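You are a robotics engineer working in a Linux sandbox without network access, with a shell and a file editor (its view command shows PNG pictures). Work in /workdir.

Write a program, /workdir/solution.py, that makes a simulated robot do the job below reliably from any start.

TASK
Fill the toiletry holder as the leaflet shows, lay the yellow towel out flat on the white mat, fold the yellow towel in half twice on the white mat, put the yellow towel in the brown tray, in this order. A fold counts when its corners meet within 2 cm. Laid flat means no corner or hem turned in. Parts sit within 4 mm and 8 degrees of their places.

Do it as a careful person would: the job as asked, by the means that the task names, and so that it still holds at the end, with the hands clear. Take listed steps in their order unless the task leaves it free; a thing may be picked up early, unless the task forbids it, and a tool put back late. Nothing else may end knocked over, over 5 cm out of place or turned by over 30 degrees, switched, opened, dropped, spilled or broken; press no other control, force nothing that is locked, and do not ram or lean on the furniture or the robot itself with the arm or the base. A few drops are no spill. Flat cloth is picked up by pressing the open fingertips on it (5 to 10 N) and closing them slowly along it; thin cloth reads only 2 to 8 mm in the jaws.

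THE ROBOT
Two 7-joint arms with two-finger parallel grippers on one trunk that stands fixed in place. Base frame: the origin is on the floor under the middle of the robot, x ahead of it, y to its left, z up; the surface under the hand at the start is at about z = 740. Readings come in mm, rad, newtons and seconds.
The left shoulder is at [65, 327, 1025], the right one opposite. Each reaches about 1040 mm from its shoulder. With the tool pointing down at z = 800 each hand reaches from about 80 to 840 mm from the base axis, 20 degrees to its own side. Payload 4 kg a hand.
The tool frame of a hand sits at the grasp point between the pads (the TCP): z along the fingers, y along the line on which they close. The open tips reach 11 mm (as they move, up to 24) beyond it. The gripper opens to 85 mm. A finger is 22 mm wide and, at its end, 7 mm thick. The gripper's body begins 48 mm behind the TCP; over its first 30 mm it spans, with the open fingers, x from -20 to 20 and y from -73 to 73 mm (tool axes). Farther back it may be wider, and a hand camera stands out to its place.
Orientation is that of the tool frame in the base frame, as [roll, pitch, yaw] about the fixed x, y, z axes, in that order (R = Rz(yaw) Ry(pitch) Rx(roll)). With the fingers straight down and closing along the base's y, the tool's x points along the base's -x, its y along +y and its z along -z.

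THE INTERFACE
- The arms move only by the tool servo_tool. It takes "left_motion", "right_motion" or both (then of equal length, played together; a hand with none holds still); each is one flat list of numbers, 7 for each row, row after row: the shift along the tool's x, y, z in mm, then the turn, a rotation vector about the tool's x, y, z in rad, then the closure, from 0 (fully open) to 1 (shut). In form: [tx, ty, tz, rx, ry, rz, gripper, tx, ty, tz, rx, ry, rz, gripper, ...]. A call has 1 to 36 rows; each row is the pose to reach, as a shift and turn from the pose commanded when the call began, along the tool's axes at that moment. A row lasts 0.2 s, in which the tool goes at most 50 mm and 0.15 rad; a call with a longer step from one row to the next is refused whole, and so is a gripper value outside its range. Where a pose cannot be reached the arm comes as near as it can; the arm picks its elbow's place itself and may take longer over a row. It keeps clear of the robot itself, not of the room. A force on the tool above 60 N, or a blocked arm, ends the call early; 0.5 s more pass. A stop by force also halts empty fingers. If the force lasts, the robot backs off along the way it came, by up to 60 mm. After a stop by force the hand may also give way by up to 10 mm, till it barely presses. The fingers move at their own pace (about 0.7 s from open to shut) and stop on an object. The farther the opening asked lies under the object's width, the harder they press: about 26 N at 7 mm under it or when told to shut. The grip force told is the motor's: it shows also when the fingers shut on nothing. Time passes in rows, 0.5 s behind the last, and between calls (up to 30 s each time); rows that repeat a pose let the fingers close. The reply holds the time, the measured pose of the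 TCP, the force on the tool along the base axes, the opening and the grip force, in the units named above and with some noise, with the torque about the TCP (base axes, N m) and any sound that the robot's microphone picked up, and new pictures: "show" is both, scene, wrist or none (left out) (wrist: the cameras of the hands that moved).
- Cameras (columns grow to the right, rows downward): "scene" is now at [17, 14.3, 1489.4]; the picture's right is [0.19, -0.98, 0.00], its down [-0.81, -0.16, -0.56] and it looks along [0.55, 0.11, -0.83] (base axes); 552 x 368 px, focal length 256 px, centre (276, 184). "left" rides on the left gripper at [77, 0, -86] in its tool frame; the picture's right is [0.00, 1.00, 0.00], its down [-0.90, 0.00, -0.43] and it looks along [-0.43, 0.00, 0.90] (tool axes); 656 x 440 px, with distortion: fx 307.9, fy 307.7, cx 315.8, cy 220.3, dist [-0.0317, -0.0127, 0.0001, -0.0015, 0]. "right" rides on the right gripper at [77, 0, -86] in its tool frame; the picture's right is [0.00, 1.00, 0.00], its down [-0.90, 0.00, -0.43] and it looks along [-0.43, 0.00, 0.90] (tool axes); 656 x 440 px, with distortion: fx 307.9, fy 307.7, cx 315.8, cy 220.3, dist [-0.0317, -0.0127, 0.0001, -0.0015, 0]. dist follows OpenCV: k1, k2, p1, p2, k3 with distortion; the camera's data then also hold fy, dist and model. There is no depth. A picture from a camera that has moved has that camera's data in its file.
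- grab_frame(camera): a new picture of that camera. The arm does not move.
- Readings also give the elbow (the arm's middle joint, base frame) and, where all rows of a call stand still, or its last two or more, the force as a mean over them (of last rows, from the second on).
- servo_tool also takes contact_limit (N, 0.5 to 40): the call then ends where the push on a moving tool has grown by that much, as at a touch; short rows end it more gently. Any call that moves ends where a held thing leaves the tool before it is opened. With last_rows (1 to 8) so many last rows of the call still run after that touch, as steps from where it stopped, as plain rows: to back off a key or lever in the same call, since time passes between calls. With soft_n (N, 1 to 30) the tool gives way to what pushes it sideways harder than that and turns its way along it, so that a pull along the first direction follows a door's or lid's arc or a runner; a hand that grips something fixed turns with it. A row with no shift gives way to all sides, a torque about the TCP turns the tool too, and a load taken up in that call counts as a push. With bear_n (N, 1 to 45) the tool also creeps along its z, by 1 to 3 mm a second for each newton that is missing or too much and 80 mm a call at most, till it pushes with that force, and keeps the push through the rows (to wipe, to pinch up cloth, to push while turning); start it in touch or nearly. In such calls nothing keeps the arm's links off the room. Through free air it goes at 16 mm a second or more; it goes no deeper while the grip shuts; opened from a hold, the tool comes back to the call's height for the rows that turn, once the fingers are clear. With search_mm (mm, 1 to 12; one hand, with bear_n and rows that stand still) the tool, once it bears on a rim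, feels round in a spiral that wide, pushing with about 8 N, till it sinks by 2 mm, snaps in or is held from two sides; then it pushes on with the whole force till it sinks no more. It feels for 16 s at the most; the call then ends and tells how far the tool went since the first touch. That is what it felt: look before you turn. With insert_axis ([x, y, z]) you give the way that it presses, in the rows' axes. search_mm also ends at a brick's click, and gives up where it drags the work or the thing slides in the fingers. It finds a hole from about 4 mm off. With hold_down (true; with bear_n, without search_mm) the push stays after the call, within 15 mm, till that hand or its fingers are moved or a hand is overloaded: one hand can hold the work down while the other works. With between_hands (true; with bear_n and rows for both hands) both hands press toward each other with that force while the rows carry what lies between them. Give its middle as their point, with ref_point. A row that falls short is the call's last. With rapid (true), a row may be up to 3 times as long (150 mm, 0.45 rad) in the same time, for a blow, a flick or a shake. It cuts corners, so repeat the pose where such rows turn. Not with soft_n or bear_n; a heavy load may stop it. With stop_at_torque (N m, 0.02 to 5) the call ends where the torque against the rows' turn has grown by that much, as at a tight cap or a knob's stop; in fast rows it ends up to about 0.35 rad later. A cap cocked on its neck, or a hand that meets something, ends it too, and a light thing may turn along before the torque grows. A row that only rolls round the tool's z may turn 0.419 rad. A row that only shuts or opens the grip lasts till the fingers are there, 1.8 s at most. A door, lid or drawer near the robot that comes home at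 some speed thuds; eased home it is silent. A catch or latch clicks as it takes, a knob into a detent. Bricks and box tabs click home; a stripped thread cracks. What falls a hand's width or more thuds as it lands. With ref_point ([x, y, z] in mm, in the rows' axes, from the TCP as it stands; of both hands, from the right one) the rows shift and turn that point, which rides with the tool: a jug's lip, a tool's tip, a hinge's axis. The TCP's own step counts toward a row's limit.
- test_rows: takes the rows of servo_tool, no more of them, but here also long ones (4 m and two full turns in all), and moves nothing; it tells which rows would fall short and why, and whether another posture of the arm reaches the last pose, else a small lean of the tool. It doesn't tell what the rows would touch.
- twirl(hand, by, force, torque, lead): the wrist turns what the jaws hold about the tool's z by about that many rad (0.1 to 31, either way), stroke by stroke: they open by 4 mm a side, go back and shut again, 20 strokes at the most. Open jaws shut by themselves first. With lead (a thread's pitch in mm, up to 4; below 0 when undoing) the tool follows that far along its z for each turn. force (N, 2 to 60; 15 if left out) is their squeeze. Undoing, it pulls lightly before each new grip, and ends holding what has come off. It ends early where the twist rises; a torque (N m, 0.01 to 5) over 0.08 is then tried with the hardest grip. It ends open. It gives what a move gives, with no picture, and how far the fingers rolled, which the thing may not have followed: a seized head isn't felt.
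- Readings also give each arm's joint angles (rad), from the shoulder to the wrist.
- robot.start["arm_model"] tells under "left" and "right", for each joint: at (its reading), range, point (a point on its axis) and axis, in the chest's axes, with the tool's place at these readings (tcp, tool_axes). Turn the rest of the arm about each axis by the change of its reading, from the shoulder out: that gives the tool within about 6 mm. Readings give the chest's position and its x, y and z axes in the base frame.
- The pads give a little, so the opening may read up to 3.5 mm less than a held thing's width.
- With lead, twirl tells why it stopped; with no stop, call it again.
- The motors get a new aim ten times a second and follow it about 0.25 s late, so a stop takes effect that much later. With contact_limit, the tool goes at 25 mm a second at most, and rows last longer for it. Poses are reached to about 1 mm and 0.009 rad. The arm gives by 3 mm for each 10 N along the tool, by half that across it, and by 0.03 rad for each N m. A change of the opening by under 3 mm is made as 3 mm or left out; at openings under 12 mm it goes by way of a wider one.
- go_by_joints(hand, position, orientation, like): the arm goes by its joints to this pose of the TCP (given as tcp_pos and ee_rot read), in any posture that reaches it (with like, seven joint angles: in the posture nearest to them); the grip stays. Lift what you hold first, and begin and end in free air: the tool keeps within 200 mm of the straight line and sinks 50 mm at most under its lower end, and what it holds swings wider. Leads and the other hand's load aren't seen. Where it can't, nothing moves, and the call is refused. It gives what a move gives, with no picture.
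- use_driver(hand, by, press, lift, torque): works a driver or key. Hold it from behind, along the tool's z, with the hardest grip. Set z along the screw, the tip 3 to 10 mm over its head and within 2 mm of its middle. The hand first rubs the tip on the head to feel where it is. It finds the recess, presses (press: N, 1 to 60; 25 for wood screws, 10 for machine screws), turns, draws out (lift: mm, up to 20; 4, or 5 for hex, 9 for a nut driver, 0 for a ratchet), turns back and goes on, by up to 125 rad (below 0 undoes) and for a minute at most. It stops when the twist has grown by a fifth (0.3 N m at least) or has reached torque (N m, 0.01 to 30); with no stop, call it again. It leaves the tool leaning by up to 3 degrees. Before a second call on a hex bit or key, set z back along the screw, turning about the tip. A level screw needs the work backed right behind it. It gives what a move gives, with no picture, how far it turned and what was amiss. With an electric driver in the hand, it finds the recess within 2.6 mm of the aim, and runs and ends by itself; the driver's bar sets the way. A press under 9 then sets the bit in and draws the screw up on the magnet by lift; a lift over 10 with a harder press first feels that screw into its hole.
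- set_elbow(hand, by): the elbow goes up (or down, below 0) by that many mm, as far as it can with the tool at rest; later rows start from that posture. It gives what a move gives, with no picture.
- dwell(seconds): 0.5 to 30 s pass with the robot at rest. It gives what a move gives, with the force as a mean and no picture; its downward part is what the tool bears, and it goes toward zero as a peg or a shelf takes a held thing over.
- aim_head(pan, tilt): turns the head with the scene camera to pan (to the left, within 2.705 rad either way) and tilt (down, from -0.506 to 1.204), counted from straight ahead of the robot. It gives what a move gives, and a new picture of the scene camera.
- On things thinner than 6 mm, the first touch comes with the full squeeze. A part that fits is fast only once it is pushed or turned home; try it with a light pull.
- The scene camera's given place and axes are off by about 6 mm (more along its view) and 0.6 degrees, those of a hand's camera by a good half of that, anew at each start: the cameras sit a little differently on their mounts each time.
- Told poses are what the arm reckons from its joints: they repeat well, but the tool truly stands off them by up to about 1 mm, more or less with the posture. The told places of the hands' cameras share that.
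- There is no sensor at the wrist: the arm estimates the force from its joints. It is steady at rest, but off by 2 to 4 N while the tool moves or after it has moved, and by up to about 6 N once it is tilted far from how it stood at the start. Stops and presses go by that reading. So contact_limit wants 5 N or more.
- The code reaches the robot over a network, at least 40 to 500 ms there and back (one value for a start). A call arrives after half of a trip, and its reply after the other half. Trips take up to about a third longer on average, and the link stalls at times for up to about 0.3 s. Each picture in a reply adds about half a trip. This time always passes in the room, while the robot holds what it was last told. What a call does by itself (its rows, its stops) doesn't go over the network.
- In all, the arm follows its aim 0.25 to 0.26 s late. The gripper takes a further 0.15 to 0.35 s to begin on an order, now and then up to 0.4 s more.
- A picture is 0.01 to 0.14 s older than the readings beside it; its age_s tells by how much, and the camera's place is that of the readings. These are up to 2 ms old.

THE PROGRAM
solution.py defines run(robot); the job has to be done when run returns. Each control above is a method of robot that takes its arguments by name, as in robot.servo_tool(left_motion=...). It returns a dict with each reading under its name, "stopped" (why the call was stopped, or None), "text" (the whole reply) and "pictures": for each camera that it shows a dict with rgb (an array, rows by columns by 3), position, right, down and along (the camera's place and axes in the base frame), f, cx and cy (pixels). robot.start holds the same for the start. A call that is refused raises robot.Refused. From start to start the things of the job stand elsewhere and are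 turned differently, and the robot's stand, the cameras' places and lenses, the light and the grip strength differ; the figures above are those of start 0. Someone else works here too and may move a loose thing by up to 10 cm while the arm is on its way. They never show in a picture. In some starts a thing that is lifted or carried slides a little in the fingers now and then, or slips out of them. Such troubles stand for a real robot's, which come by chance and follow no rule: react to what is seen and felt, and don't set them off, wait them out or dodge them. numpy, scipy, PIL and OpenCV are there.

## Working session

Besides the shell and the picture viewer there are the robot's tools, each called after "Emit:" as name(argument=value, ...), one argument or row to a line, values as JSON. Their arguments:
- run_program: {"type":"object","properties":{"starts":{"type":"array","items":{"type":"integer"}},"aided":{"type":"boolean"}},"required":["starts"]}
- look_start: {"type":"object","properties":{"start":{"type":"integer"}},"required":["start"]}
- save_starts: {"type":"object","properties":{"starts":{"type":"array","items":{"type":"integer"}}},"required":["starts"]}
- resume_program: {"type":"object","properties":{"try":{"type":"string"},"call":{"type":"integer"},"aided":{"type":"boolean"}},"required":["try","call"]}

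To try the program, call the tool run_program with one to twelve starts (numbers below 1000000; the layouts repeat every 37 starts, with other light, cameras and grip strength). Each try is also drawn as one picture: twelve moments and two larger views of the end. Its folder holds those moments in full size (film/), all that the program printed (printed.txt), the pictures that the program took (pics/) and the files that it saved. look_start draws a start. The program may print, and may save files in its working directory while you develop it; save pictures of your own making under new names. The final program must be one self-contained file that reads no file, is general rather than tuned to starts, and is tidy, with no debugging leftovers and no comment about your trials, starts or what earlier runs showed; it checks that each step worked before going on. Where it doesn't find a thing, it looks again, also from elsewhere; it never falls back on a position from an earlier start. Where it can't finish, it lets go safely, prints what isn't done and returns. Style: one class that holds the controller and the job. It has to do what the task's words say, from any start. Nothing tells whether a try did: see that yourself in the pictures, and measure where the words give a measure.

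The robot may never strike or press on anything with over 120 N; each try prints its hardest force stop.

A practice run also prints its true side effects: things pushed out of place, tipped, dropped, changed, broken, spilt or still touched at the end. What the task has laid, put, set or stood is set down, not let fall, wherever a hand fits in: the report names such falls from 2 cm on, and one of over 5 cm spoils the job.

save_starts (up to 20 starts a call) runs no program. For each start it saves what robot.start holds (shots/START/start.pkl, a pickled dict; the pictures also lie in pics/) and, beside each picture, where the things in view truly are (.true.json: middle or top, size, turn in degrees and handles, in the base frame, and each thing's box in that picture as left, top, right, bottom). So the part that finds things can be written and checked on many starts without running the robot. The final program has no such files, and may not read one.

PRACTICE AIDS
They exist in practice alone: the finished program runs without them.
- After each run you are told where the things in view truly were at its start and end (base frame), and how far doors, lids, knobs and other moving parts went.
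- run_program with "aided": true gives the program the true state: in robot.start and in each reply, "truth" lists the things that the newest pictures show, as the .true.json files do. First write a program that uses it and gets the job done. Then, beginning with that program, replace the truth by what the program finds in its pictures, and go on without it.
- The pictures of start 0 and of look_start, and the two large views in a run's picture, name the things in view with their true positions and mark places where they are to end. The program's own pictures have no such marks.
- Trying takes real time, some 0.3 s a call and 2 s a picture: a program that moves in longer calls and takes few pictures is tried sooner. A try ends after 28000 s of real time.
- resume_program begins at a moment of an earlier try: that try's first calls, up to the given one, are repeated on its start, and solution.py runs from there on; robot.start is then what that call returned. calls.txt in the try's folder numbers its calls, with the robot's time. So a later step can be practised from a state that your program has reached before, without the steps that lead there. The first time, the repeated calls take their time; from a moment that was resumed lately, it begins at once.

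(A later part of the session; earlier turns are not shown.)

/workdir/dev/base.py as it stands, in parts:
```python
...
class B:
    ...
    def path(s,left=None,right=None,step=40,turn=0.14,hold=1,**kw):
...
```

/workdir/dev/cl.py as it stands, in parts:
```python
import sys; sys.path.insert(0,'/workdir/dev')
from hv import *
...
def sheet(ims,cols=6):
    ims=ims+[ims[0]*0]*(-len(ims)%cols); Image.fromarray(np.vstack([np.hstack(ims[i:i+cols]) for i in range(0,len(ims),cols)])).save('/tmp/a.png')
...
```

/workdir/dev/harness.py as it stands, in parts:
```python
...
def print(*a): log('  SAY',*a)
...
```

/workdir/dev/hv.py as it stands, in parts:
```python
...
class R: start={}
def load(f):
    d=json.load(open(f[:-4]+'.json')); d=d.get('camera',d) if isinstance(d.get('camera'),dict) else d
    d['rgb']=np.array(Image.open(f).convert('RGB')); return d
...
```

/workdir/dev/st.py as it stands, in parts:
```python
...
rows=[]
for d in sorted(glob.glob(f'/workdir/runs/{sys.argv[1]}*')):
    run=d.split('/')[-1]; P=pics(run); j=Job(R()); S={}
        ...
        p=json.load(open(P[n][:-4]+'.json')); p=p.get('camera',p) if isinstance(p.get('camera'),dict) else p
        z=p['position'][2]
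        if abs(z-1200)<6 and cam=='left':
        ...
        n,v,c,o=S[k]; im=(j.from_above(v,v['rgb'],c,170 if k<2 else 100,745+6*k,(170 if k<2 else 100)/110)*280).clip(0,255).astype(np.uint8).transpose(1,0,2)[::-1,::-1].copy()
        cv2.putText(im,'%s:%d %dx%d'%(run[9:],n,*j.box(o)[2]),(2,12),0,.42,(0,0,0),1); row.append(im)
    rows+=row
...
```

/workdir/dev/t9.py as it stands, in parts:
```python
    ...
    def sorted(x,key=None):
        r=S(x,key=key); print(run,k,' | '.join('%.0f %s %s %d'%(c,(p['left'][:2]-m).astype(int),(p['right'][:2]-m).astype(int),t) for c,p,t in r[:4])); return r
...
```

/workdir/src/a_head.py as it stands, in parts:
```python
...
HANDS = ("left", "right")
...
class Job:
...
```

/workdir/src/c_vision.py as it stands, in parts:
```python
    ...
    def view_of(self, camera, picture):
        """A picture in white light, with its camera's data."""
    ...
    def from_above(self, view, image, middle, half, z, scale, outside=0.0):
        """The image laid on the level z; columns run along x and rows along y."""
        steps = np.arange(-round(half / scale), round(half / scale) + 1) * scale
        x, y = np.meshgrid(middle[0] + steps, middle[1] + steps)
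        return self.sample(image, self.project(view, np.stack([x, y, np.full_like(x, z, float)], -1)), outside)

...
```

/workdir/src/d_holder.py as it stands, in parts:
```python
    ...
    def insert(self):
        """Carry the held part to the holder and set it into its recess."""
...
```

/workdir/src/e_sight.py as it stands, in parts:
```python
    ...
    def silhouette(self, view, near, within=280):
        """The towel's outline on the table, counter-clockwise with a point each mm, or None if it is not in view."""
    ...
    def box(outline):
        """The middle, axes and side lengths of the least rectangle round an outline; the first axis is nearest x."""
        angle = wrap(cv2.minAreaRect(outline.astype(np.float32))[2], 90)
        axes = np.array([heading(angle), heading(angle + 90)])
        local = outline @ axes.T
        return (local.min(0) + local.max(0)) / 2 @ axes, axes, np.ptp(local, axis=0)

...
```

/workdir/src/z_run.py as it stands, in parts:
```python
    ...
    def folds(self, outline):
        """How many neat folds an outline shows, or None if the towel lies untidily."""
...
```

```bash
cd /workdir; cat dev/cl.py | head -60; cat > dev/st2.py <<'EOF'
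import sys; sys.path.insert(0,'/workdir/dev')
from cl import *
import os
rows=[]
for d in sorted(glob.glob(f'/workdir/runs/{sys.argv[1]}*')):
    run=d.split('/')[-1]
    fs=sorted(glob.glob(d+'/pics/*.png'), key=lambda f:int(os.path.basename(f).split('_')[0]))
    j=Job(R()); S={}; seq=[]
    for cam in HANDS: j.view_of(cam,load(f'{d}/pics/000_{cam}.png'))
    for f in fs:
        n,cam=os.path.basename(f)[:-4].split('_'); n=int(n)
        if cam!='left' or n<100: continue
        p=json.load(open(f[:-4]+'.json')); p=p.get('camera',p) if isinstance(p.get('camera'),dict) else p
        z=p['position'][2]
        if abs(z-1200)<6:
            v=j.view_of(cam,load(f)); o=j.silhouette(v,np.array(p['position'][:2])+[20,0])
            if o is not None and j.folds(o) is not None:
                S[j.folds(o)]=(n,v,j.box(o)[0],o); seq.append((n,j.folds(o)))
    print(run,seq)
    row=[]
    for k in (0,1,2):
        if k not in S:
            row.append(np.zeros((220,220,3),np.uint8)); continue
        n,v,c,o=S[k]; im=(j.from_above(v,v['rgb'],c,170 if k<2 else 100,745+6*k,(170 if k<2 else 100)/110)*280).clip(0,255).astype(np.uint8).transpose(1,0,2)[::-1,::-1].copy()
        cv2.putText(im,'%s:%d %dx%d'%(run[9:],n,*j.box(o)[2]),(2,12),0,.42,(0,0,0),1); row.append(im)
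    rows+=row
sheet(rows,6)
EOF
rm -f /tmp/a.png; timeout 400 python3 dev/st2.py 096; ls -la /tmp/a.png
```

```text
import sys; sys.path.insert(0,'/workdir/dev')
from hv import *
def closes(runs):
    for f in sorted(sum([glob.glob(f'/workdir/runs/{r}*/log.txt') for r in runs],[])):
        run=f.split('/')[-2]; L=open(f).read().split('\n'); P=pics(run); j=Job(R()); j.mount={k:np.array(v) for k,v in eval([l for l in L if l.startswith('mount')][0][6:]).items()}
        rp=[n for n in sorted(P) if 'right' in P[n]]
        if not rp: continue
        j.view_of('right',load(P[rp[0]])); prev=None; stage=None; tag=None
        for l in L:
            if 'OUT from' in l: prev,stage=stage,(l.split('folds')[1].split()[0] if 'area 0.2' not in l else 'q')
            if '  REL' in l: tag={'before':'mat','n0':'tray','n1':'mat2'}.get(l.split()[1],'tray2')
            if 'round 1 done' in l: stage='x'
            m=re.match(r'  CLOSE (\d+) (\[.*?\]) (\[.*?\]) (.*)',l)
            if m:
                kind='mat' if prev=='1' else 'tray' if prev=='q' and last=='mat' else 'other'; last=kind
                if tag: kind=tag
                if kind!='other': yield dict(run=run,n=int(m[1]),kind=kind,c=np.array(eval(m[2])),way=np.array(eval(m[3])),T=np.array(eval(m[4])),f=P[int(m[1])],gain=j.gain['right'],mount=j.mount)
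def view(o):
    j=Job(R()); j.gain['right']=o['gain']; j.mount=o['mount']; return j,j.view_of('right',load(o['f']))
def gap(T): return np.linalg.norm(T[:,None,:2]-T[:,:2],axis=2).max()
def tile(o,S=2.0,H=60,extra=None):
    j,v=view(o); a=o['way']; b=across(a); st=np.arange(-H*S,H*S)/S; u,w=np.meshgrid(-st,-st); c=o['c']-20*a+20*b
    pts=np.dstack([c[0]+w*a[0]+u*b[0],c[1]+w*a[1]+u*b[1],np.full_like(u,760)]); im=(j.sample(v['rgb'],j.project(v,pts))*300).clip(0,255).astype(np.uint8)
    def px(p): q=j.onto(v,j.project(v,np.array(p,float)),760)[:2]-c; return (int(S*(H-q@b)),int(S*(H-q@a)))
    for p,col in zip(o['T'][np.argsort(o['T'][:,2])],[(0,0,255),(0,200,0),(255,0,255),(255,0,0)]): cv2.circle(im,px(p),2,col,-1)
    if extra: extra(im,px,j,v,o)
    cv2.putText(im,'%s:%d %s %.0f'%(o['run'][9:],o['n'],o['kind'],gap(o['T'])),(2,12),0,.42,(0,0,0),1); return im
def sheet(ims,cols=6):
    ims=ims+[ims[0]*0]*(-len(ims)%cols); Image.fromarray(np.vstack([np.hstack(ims[i:i+cols]) for i in range(0,len(ims),cols)])).save('/tmp/a.png')
if __name__=='__main__':
    O=list(closes(sys.argv[2:])); pickle.dump(O,open('/tmp/cl.pkl','wb')); print(len(O)); sheet([tile(o) for o in O if o['kind']==sys.argv[1]])
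096_start169 [(260, 0), (281, 1), (302, 2)]
096_start170 [(206, 0), (227, 1), (248, 2)]
096_start171 [(225, 0), (246, 1), (266, 2)]
096_start172 [(240, 1), (260, 2)]
096_start173 [(185, 0), (206, 1), (227, 2), (325, 0), (348, 1), (368, 2)]
096_start174 [(199, 0), (221, 1), (243, 2), (319, 0), (342, 1), (365, 2), (459, 0), (481, 1), (502, 2)]
096_start175 [(187, 0), (209, 1), (230, 2)]
096_start176 [(179, 0), (202, 1), (223, 2)]
096_start177 [(207, 0), (228, 1), (249, 2)]
096_start178 [(196, 0), (218, 1), (239, 2)]
096_start179 [(179, 0), (200, 1), (221, 2), (300, 0), (320, 1), (340, 2)]
096_start180 [(193, 0), (234, 2), (290, 1), (351, 0), (393, 2)]
Traceback (most recent call last):
  File "/workdir/dev/st2.py", line 27, in <module>
    sheet(rows,6)
    ~~~~~^^^^^^^^
  File "/workdir/dev/cl.py", line 29, in sheet
    ims=ims+[ims[0]*0]*(-len(ims)%cols); Image.fromarray(np.vstack([np.hstack(ims[i:i+cols]) for i in range(0,len(ims),cols)])).save('/tmp/a.png')
                                                                    ~~~~~~~~~^^^^^^^^^^^^^^^
    return _nx.concatenate(arrs, 1, dtype=dtype, casting=casting)
           ~~~~~~~~~~~~~~~^^^^^^^^^^^^^^^^^^^^^^^^^^^^^^^^^^^^^^^
ValueError: all the input array dimensions except for the concatenation axis must match exactly, but along dimension 0, the array at index 0 has size 221 and the array at index 3 has size 220
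ls: cannot access '/tmp/a.png': No such file or directory
```

```bash
cd /workdir; sed -i 's/np.zeros((220,220,3),np.uint8)/np.zeros((221,221,3),np.uint8)/' dev/st2.py; timeout 400 python3 dev/st2.py 096 >/dev/null; ls -la /tmp/a.png; for d in runs/096_*; do echo "== $d"; cat $d/printed.txt; done
```

```text
-rw-r--r-- 1 agent agent 1574225 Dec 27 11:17 /tmp/a.png
== runs/096_start169
Trying again: a move ended early: stopped in row 5 (left hand): the held thing left the tool; the commanded pose is now the measured one.
Trying again: a move ended early: stopped in row 6 (left hand): the held thing left the tool; the commanded pose is now the measured one.
Trying again: a move ended early: stopped in row 20 (left hand): the held thing left the tool; the commanded pose is now the measured one.
The corners lie 10 mm apart on the mat.
The corners lie 5 mm apart in the tray.
Done.
== runs/096_start170
Trying again: the red has slid in the fingers.
The corners lie 17 mm apart on the mat.
The corners lie 11 mm apart in the tray.
Done.
== runs/096_start171
Trying again: missed the towel.
The corners lie 8 mm apart on the mat.
The corners lie 14 mm apart in the tray.
Done.
== runs/096_start172
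Trying again: the orange has slid in the fingers.
The corners lie 15 mm apart on the mat.
The corners lie 1 mm apart in the tray.
Done.
== runs/096_start173
The corners lie 9 mm apart on the mat.
The corners lie 23 mm apart in the tray.
Folding again.
The corners lie 15 mm apart on the mat.
The corners lie 11 mm apart in the tray.
Done.
== runs/096_start174
The corners lie 19 mm apart on the mat.
Folding again.
Trying again: missed the towel.
The corners lie 20 mm apart on the mat.
Folding again.
The corners lie 12 mm apart on the mat.
The corners lie 12 mm apart in the tray.
Done.
== runs/096_start175
The corners lie 5 mm apart on the mat.
The corners lie 7 mm apart in the tray.
Done.
== runs/096_start176
The corners lie 5 mm apart on the mat.
The corners lie 11 mm apart in the tray.
Done.
== runs/096_start177
Trying again: a move ended early: stopped in row 4 (left hand): the held thing left the tool; the commanded pose is now the measured one.
The corners lie 7 mm apart on the mat.
The corners lie 8 mm apart in the tray.
Done.
== runs/096_start178
The corners lie 10 mm apart on the mat.
The corners lie 2 mm apart in the tray.
Done.
== runs/096_start179
The corners lie 6 mm apart on the mat.
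The corners lie 27 mm apart in the tray.
Folding again.
The corners lie 12 mm apart on the mat.
The corners lie 9 mm apart in the tray.
Done.
== runs/096_start180
Trying again: a move ended early: stopped in row 5 (left hand): the held thing left the tool; the commanded pose is now the measured one.
The corners lie 6 mm apart on the mat.
The corners lie 5 mm apart in the tray.
Done.
```

View /tmp/a.png

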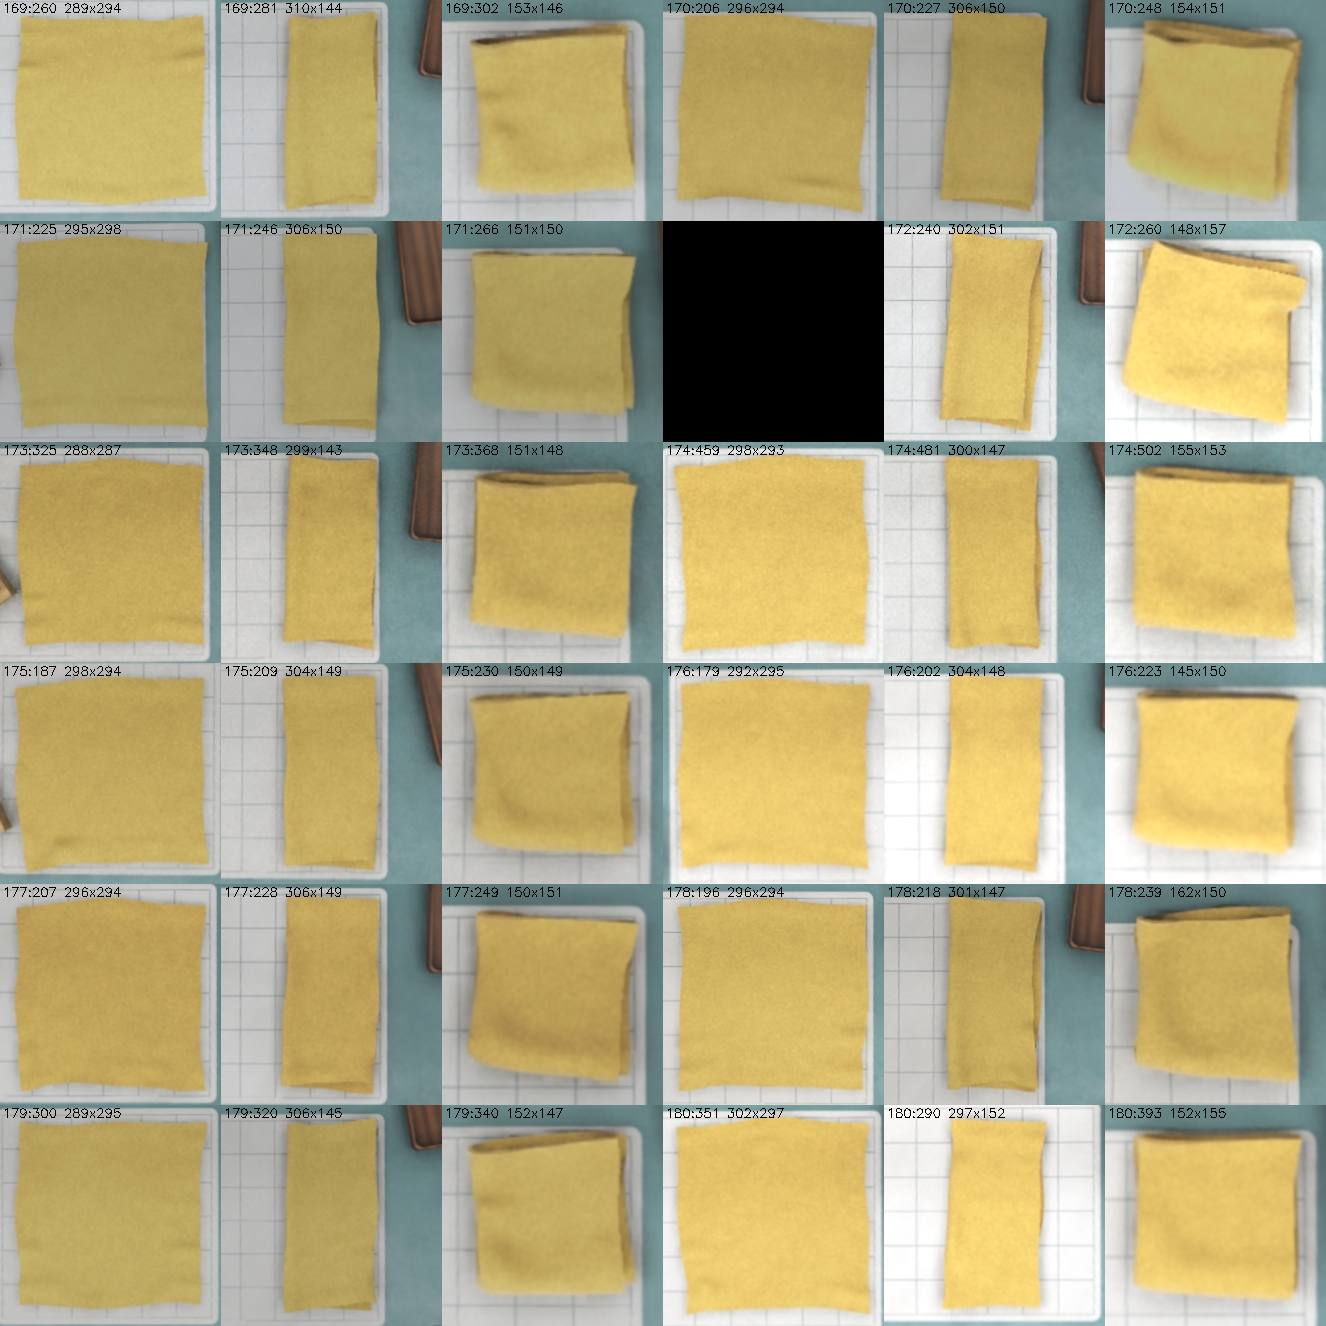

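```bash
cd /workdir; cat > dev/st3.py <<'EOF'
import sys,glob,os,json
import numpy as np, cv2
from PIL import Image
ims=[]
for run,lo,hi in (('096_start172',195,241),('096_start180',190,400)):
    d='/workdir/runs/'+run
    for f in sorted(glob.glob(d+'/pics/*.png'), key=lambda f:int(os.path.basename(f).split('_')[0])):
        n,cam=os.path.basename(f)[:-4].split('_'); n=int(n)
        if not lo<=n<=hi: continue
        p=json.load(open(f[:-4]+'.json')); p=p.get('camera',p) if isinstance(p.get('camera'),dict) else p
        print(run,n,cam,np.round(p['position']))
        if p['position'][2]<1100: continue
        im=np.array(Image.open(f).convert('RGB').resize((328,220)))
        cv2.putText(im,'%s:%d %s'%(run[9:],n,cam),(2,14),0,.5,(255,0,0),1); ims.append(im)
ims+= [ims[0]*0]*(-len(ims)%4)
Image.fromarray(np.vstack([np.hstack(ims[i:i+4]) for i in range(0,len(ims),4)])).save('/tmp/b.png')
EOF
python3 dev/st3.py; grep -n "def run\|def do_towel\|def towel\|Folding again\|def lay_\|def fold" solution.py
```

```text
096_start172 197 left [ 578.   95. 1198.]
096_start172 200 left [527. 165. 925.]
096_start172 201 right [734. 105. 947.]
096_start172 219 left [ 576.   96. 1200.]
096_start172 221 left [780. 231. 922.]
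096_start172 222 right [510. 240. 927.]
096_start172 229 left [774.  40. 933.]
096_start172 230 right [517.  37. 929.]
096_start172 240 left [ 580.   29. 1199.]
096_start180 193 left [ 530.   30. 1199.]
096_start180 195 left [739. 195. 924.]
096_start180 196 right [479. 180. 926.]
096_start180 203 left [735. -13. 929.]
096_start180 204 right [481. -22. 930.]
096_start180 214 left [ 544.  -25. 1199.]
096_start180 216 left [398. 132. 890.]
096_start180 217 right [ 396. -168.  924.]
096_start180 224 left [607. 126. 910.]
096_start180 225 right [ 614. -180.  911.]
096_start180 234 left [ 616.  -24. 1200.]
096_start180 268 left [ 5.550e+02 -1.000e+00  1.199e+03]
096_start180 270 left [ 585.   35. 1200.]
096_start180 273 left [682. 167. 924.]
096_start180 274 right [ 662. -114.  924.]
096_start180 290 left [ 530.   32. 1200.]
096_start180 294 left [467.  -8. 924.]
096_start180 295 right [736. -15. 925.]
096_start180 310 left [ 531.   30. 1199.]
096_start180 312 left [ 479.   38. 1200.]
096_start180 315 left [436. 238. 925.]
096_start180 316 right [ 428. -178.  925.]
096_start180 330 left [ 532.   32. 1199.]
096_start180 332 left [ 473.   45. 1199.]
096_start180 335 left [412. 244. 925.]
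096_start180 336 right [ 436. -176.  925.]
096_start180 351 left [ 530.   32. 1200.]
096_start180 354 left [737. 183. 924.]
096_start180 355 right [481. 165. 924.]
096_start180 362 left [735. -22. 932.]
096_start180 363 right [483. -30. 929.]
096_start180 373 left [ 544.  -35. 1200.]
096_start180 375 left [404. 128. 889.]
096_start180 376 right [ 395. -173.  922.]
096_start180 382 left [615. 117. 911.]
096_start180 383 right [ 612. -190.  911.]
096_start180 393 left [ 621.  -39. 1200.]
096_start180 396 right [ 696. -113.  930.]
096_start180 398 right [ 636. -130.  926.]
1189:    def towel_place(self):
1288:    def fold(self, outline, layers):
1404:    def folds(self, outline):
1453:                    print("Folding again.")
1487:    def run(self):
1503:def run(robot):
```

View /tmp/b.png

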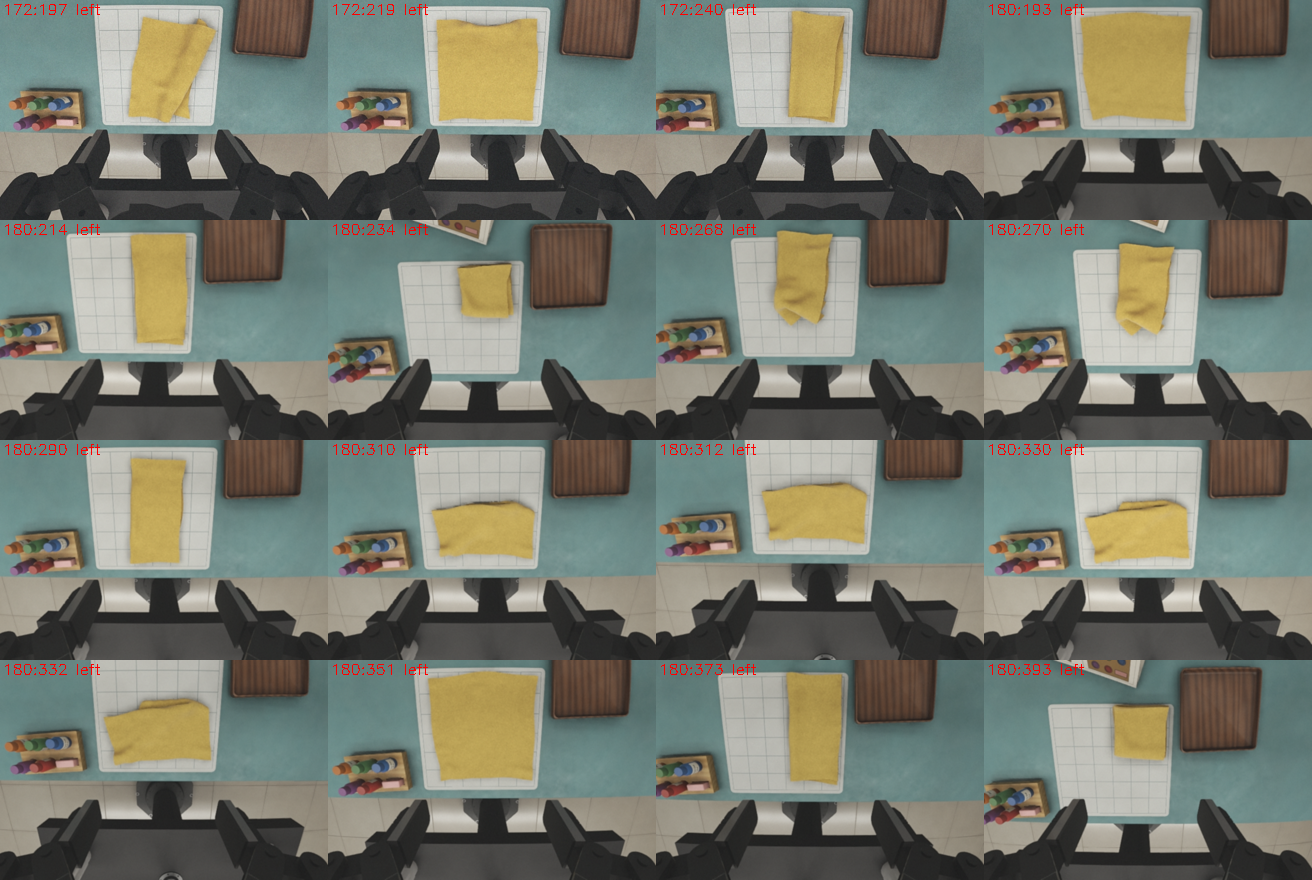

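```bash
cd /workdir; sed -n 1395,1504p solution.py; echo; sed -n 232,270p runs/096_start180/calls.txt | cut -c1-200; for s in 169 177 180; do echo == $s; grep -n -i "left the\|stopped" runs/096_start$s/calls.txt | cut -c1-200; ls runs/096_start$s/pics/*.png | xargs -n1 basename | sed 's/.png//' | tr '\n' ' '; echo; done
```

```text
        y = self.seen["mat"]["place"][1] - 45
        self.haul([stage(grip, 60), stage(grip - 40 * way, 250), stage((500, (grip[1] + y) / 2), 380), stage((420, y), 385)],
                  step=30, rest=4)
        self.haul([stage((x, y), z) for x, z in ((435, 320), (525, 185), (630, 50), (650, 22))], step=30)
        self.carry([stage((650 + opening / 2, y), 18, opening) for opening in (10, 30, 50, 70, 70)] + [stage((685, y), 160, 70)])
        self.towel = np.array([555, y])

    # ---------------------------------------------------------------- the job

    def folds(self, outline):
        """How many neat folds an outline shows, or None if the towel lies untidily."""
        corners, (length, width) = self.corners(outline), self.box(outline)[2]
        hems = np.linalg.norm(corners - np.roll(corners, 1, 0), axis=1)
        if self.area(outline) > 0.92 * TOWEL ** 2 and hems.min() > TOWEL - 20:
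            return 0 if (self.tips(outline)[1] < 14).sum() == 4 else None
        if self.area(outline) > 0.85 * length * width and hems.min() > TOWEL / 2 - 15 and width < TOWEL / 2 + 16:
            if abs(length - TOWEL - 5) < 18:
                return 1
            if abs(length - TOWEL / 2 - 5) < 15:
                return 2
        return None

    def lies_on(self, points, name, size):
        thing = self.seen[name]
        return (abs((points - thing["place"][:2]) @ thing["turn"][:2, :2]) < np.array(size[:2]) / 2).all()

    def is_put_away(self, outline):
        """Whether the towel lies in the tray and is still folded."""
        sides = self.box(outline)[2]
        return (self.lies_on(outline, "tray", np.add(TRAY_SIZE, 12)) and sides.max() < TOWEL / 2 + 28
                and self.area(outline) > max(0.16 * TOWEL ** 2, 0.72 * sides.prod()))

    def is_neat(self, outline, in_tray):
        """Whether the folded towel's corners meet and no layer is turned back; in the tray it may keep a soft ridge."""
        if self.smoothness(outline) < (0.6 if in_tray else 0.87):
            print("The top of the folded towel is not smooth.")
            return False
        gap = self.corner_gap(outline)
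        print(f"The corners lie {gap:.0f} mm apart {'in the tray' if in_tray else 'on the mat'}.")
        return gap < CORNER_GAP

    def tend_towel(self):
        """Spread, fold and put away the towel, judging after each step what it needs next."""
        self.view_tray()
        self.calibrate("right", "tray")
        reached, setbacks, refolds, laid_in_tray = None, 0, 0, False
        for _ in range(45):
            try:
                outline = self.view_towel()
                if laid_in_tray and not self.is_put_away(outline):
                    self.view_tray()
                folds, put_away = self.folds(outline), laid_in_tray and self.is_put_away(outline)
                in_order = folds == 0 or (None not in (folds, reached) and folds <= reached + 1)
                in_place = folds == reached == 2 or self.lies_on(outline, "mat", np.add(MAT_SIZE, 30))
                if not put_away:
                    reached = folds if in_order and in_place and setbacks < 3 else None
                neat = reached != 2 or self.is_neat(outline, put_away)
                if not neat and refolds < 5:
                    print("Folding again.")
                    reached, refolds = None, refolds + 1
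                elif put_away:
                    break
                laid_in_tray = False
                if reached == 2:
                    self.put_in_tray(outline)
                    laid_in_tray = True
                elif reached is not None:
                    self.fold(outline, reached + 1)
                elif (setbacks % 4 == 3 or self.area(outline) < 0.34 * TOWEL ** 2
                      or self.lies_on(outline.mean(0), "tray", TRAY_SIZE)):
                    self.shake_out(outline)
                else:
                    self.spread(outline)
                setbacks = 0
            except Setback as setback:
                print(f"Trying again: {setback}.")
                setbacks += 1
                self.let_go()
                self.part_hands()
        else:
            raise Setback("the towel does not come right")
        if not neat:
            raise Setback("the towel lies in the tray, but its corners do not meet")

    def withdraw(self):
        """Set down whatever the hands still hold, and park them."""
        for step in (self.free_left_hand if self.held else self.let_go, self.part_hands):
            try:
                step()
            except (Setback, self.robot.Refused) as trouble:
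                print(f"The hands may not be clear: {trouble}.")

    def run(self):
        steps = [("finding the things", self.survey), ("filling the holder", self.fill_holder),
                 ("making room for the towel", self.clear_mat),
                 ("spreading, folding and putting away the towel", self.tend_towel),
                 ("checking the holder once more", self.fill_holder)]
        try:
            while steps:
                steps[0][1]()
                steps.pop(0)
            print("Done.")
        except (Setback, self.robot.Refused) as trouble:
            print(f"Not done: {'; '.join(name for name, _ in steps)} ({trouble}).")
        finally:
            self.withdraw()


def run(robot):
    Job(robot).run()

232 471.7 s test_rows
233 475.7 s servo_tool
234 475.8 s grab_frame
235 476.0 s grab_frame
236 477.4 s servo_tool
237 479.2 s servo_tool
238 483.0 s servo_tool
239 489.0 s servo_tool
240 493.4 s servo_tool
241 494.8 s servo_tool
242 498.5 s servo_tool
243 499.9 s servo_tool
244 504.4 s servo_tool
245 505.8 s servo_tool
246 508.0 s servo_tool
247 510.5 s servo_tool
248 514.2 s servo_tool
249 517.8 s servo_tool
250 518.0 s grab_frame
251 518.5 s test_rows
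252 522.6 s servo_tool
253 522.8 s grab_frame
254 522.9 s grab_frame
255 524.2 s servo_tool
256 526.0 s servo_tool
257 531.2 s servo_tool
258 537.2 s servo_tool
259 541.7 s servo_tool
260 543.1 s servo_tool
261 547.7 s servo_tool
262 552.2 s servo_tool
263 553.6 s servo_tool
264 555.6 s servo_tool
265 557.2 s servo_tool
266 560.4 s servo_tool
267 564.0 s servo_tool
268 564.1 s grab_frame
269 565.6 s servo_tool
270 565.7 s grab_frame
== 169
000_left 000_right 000_scene 007_left 010_left 012_left 015_left 018_left 020_left 025_left 027_left 030_left 036_left 039_left 041_left 046_left 052_left 055_left 057_left 060_left 065_left 071_left 073_left 076_left 078_left 081_left 085_left 093_left 096_left 098_left 100_left 103_left 105_left 110_left 112_left 114_left 120_left 122_left 124_left 129_left 131_left 133_left 139_left 142_left 144_left 148_left 151_left 153_left 158_left 161_left 163_left 167_left 169_left 172_left 177_left 179_left 182_left 186_left 188_left 190_left 199_left 202_left 205_right 207_right 209_right 212_right 214_right 216_right 219_left 220_right 238_left 241_left 242_right 260_left 262_left 263_right 271_left 272_right 281_left 284_left 285_right 291_left 292_right 302_left 305_right 307_right 315_right 323_right 325_right 327_right 330_left 
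== 177
000_left 000_right 000_scene 007_left 010_left 012_left 015_left 018_left 020_left 025_left 027_left 030_left 036_left 039_left 041_left 046_left 048_left 051_left 057_left 060_left 062_left 067_left 073_left 076_left 078_left 081_left 083_left 088_left 097_left 099_left 104_left 106_left 108_left 114_left 116_left 119_left 123_left 125_left 128_left 133_left 136_left 138_left 142_left 145_left 147_left 152_left 155_left 157_left 161_left 164_left 166_left 171_left 174_left 177_right 179_right 182_right 184_right 186_right 190_left 191_right 207_left 210_left 211_right 217_left 218_right 228_left 230_left 231_right 238_left 239_right 249_left 252_right 255_right 262_right 270_right 272_right 275_left 
== 180
000_left 000_right 000_scene 007_left 010_left 012_left 015_left 018_left 020_left 025_left 027_left 030_left 036_left 039_left 041_left 046_left 048_left 051_left 057_left 060_left 062_left 067_left 069_left 072_left 078_left 080_left 083_left 087_left 090_left 092_left 098_left 100_left 103_left 107_left 113_left 115_left 118_left 120_left 124_left 127_left 129_left 135_left 137_left 139_left 144_left 146_left 148_left 154_left 157_left 160_right 162_right 165_right 167_right 169_right 173_left 174_right 193_left 195_left 196_right 203_left 204_right 214_left 216_left 217_right 224_left 225_right 234_left 268_left 270_left 273_left 274_right 290_left 294_left 295_right 310_left 312_left 315_left 316_right 330_left 332_left 335_left 336_right 351_left 354_left 355_right 362_left 363_right 373_left 375_left 376_right 382_left 383_right 393_left 396_right 398_right 405_right 413_right 415_right 418_left 
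```

```bash
cd /workdir; cmp solution.py runs/096_start180/solution.py && cmp solution.py runs/096_start169/solution.py && echo "identical to the program tried"; python3 -m py_compile solution.py && echo compiles; grep -n "^import\|^from\|^class\|^def " solution.py; echo "--- leftovers:"; grep -n -i "open(\|pickle\|truth\|imwrite\|\.save(\|np\.load\|debug\|todo\|trial\|aided" solution.py; echo "--- prints:"; grep -n "print(" solution.py
```

```text
identical to the program tried
compiles
7:from contextlib import suppress
8:from itertools import permutations
10:import cv2
11:import numpy as np
12:from scipy.ndimage import gaussian_filter1d, maximum_filter1d
13:from scipy.optimize import least_squares
14:from scipy.spatial.transform import Rotation
53:class Setback(Exception):
57:def unit(v):
61:def heading(angle):
65:def bearing(v):
69:def across(v):
73:def wrap(angle, period=360.0):
77:def turn(rotation_vector):
81:def frame(pose):
86:def ring(radius, z, count=36):
90:def rounded_box(size, radius, flat=False):
99:class Job:
1503:def run(robot):
--- leftovers:
--- prints:
913:                print(f"Trying again: {setback}.")
956:                    print(f"Trying again: {setback}.")
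1430:            print("The top of the folded towel is not smooth.")
1433:        print(f"The corners lie {gap:.0f} mm apart {'in the tray' if in_tray else 'on the mat'}.")
1453:                    print("Folding again.")
1470:                print(f"Trying again: {setback}.")
1485:                print(f"The hands may not be clear: {trouble}.")
1496:            print("Done.")
1498:            print(f"Not done: {'; '.join(name for name, _ in steps)} ({trouble}).")
```

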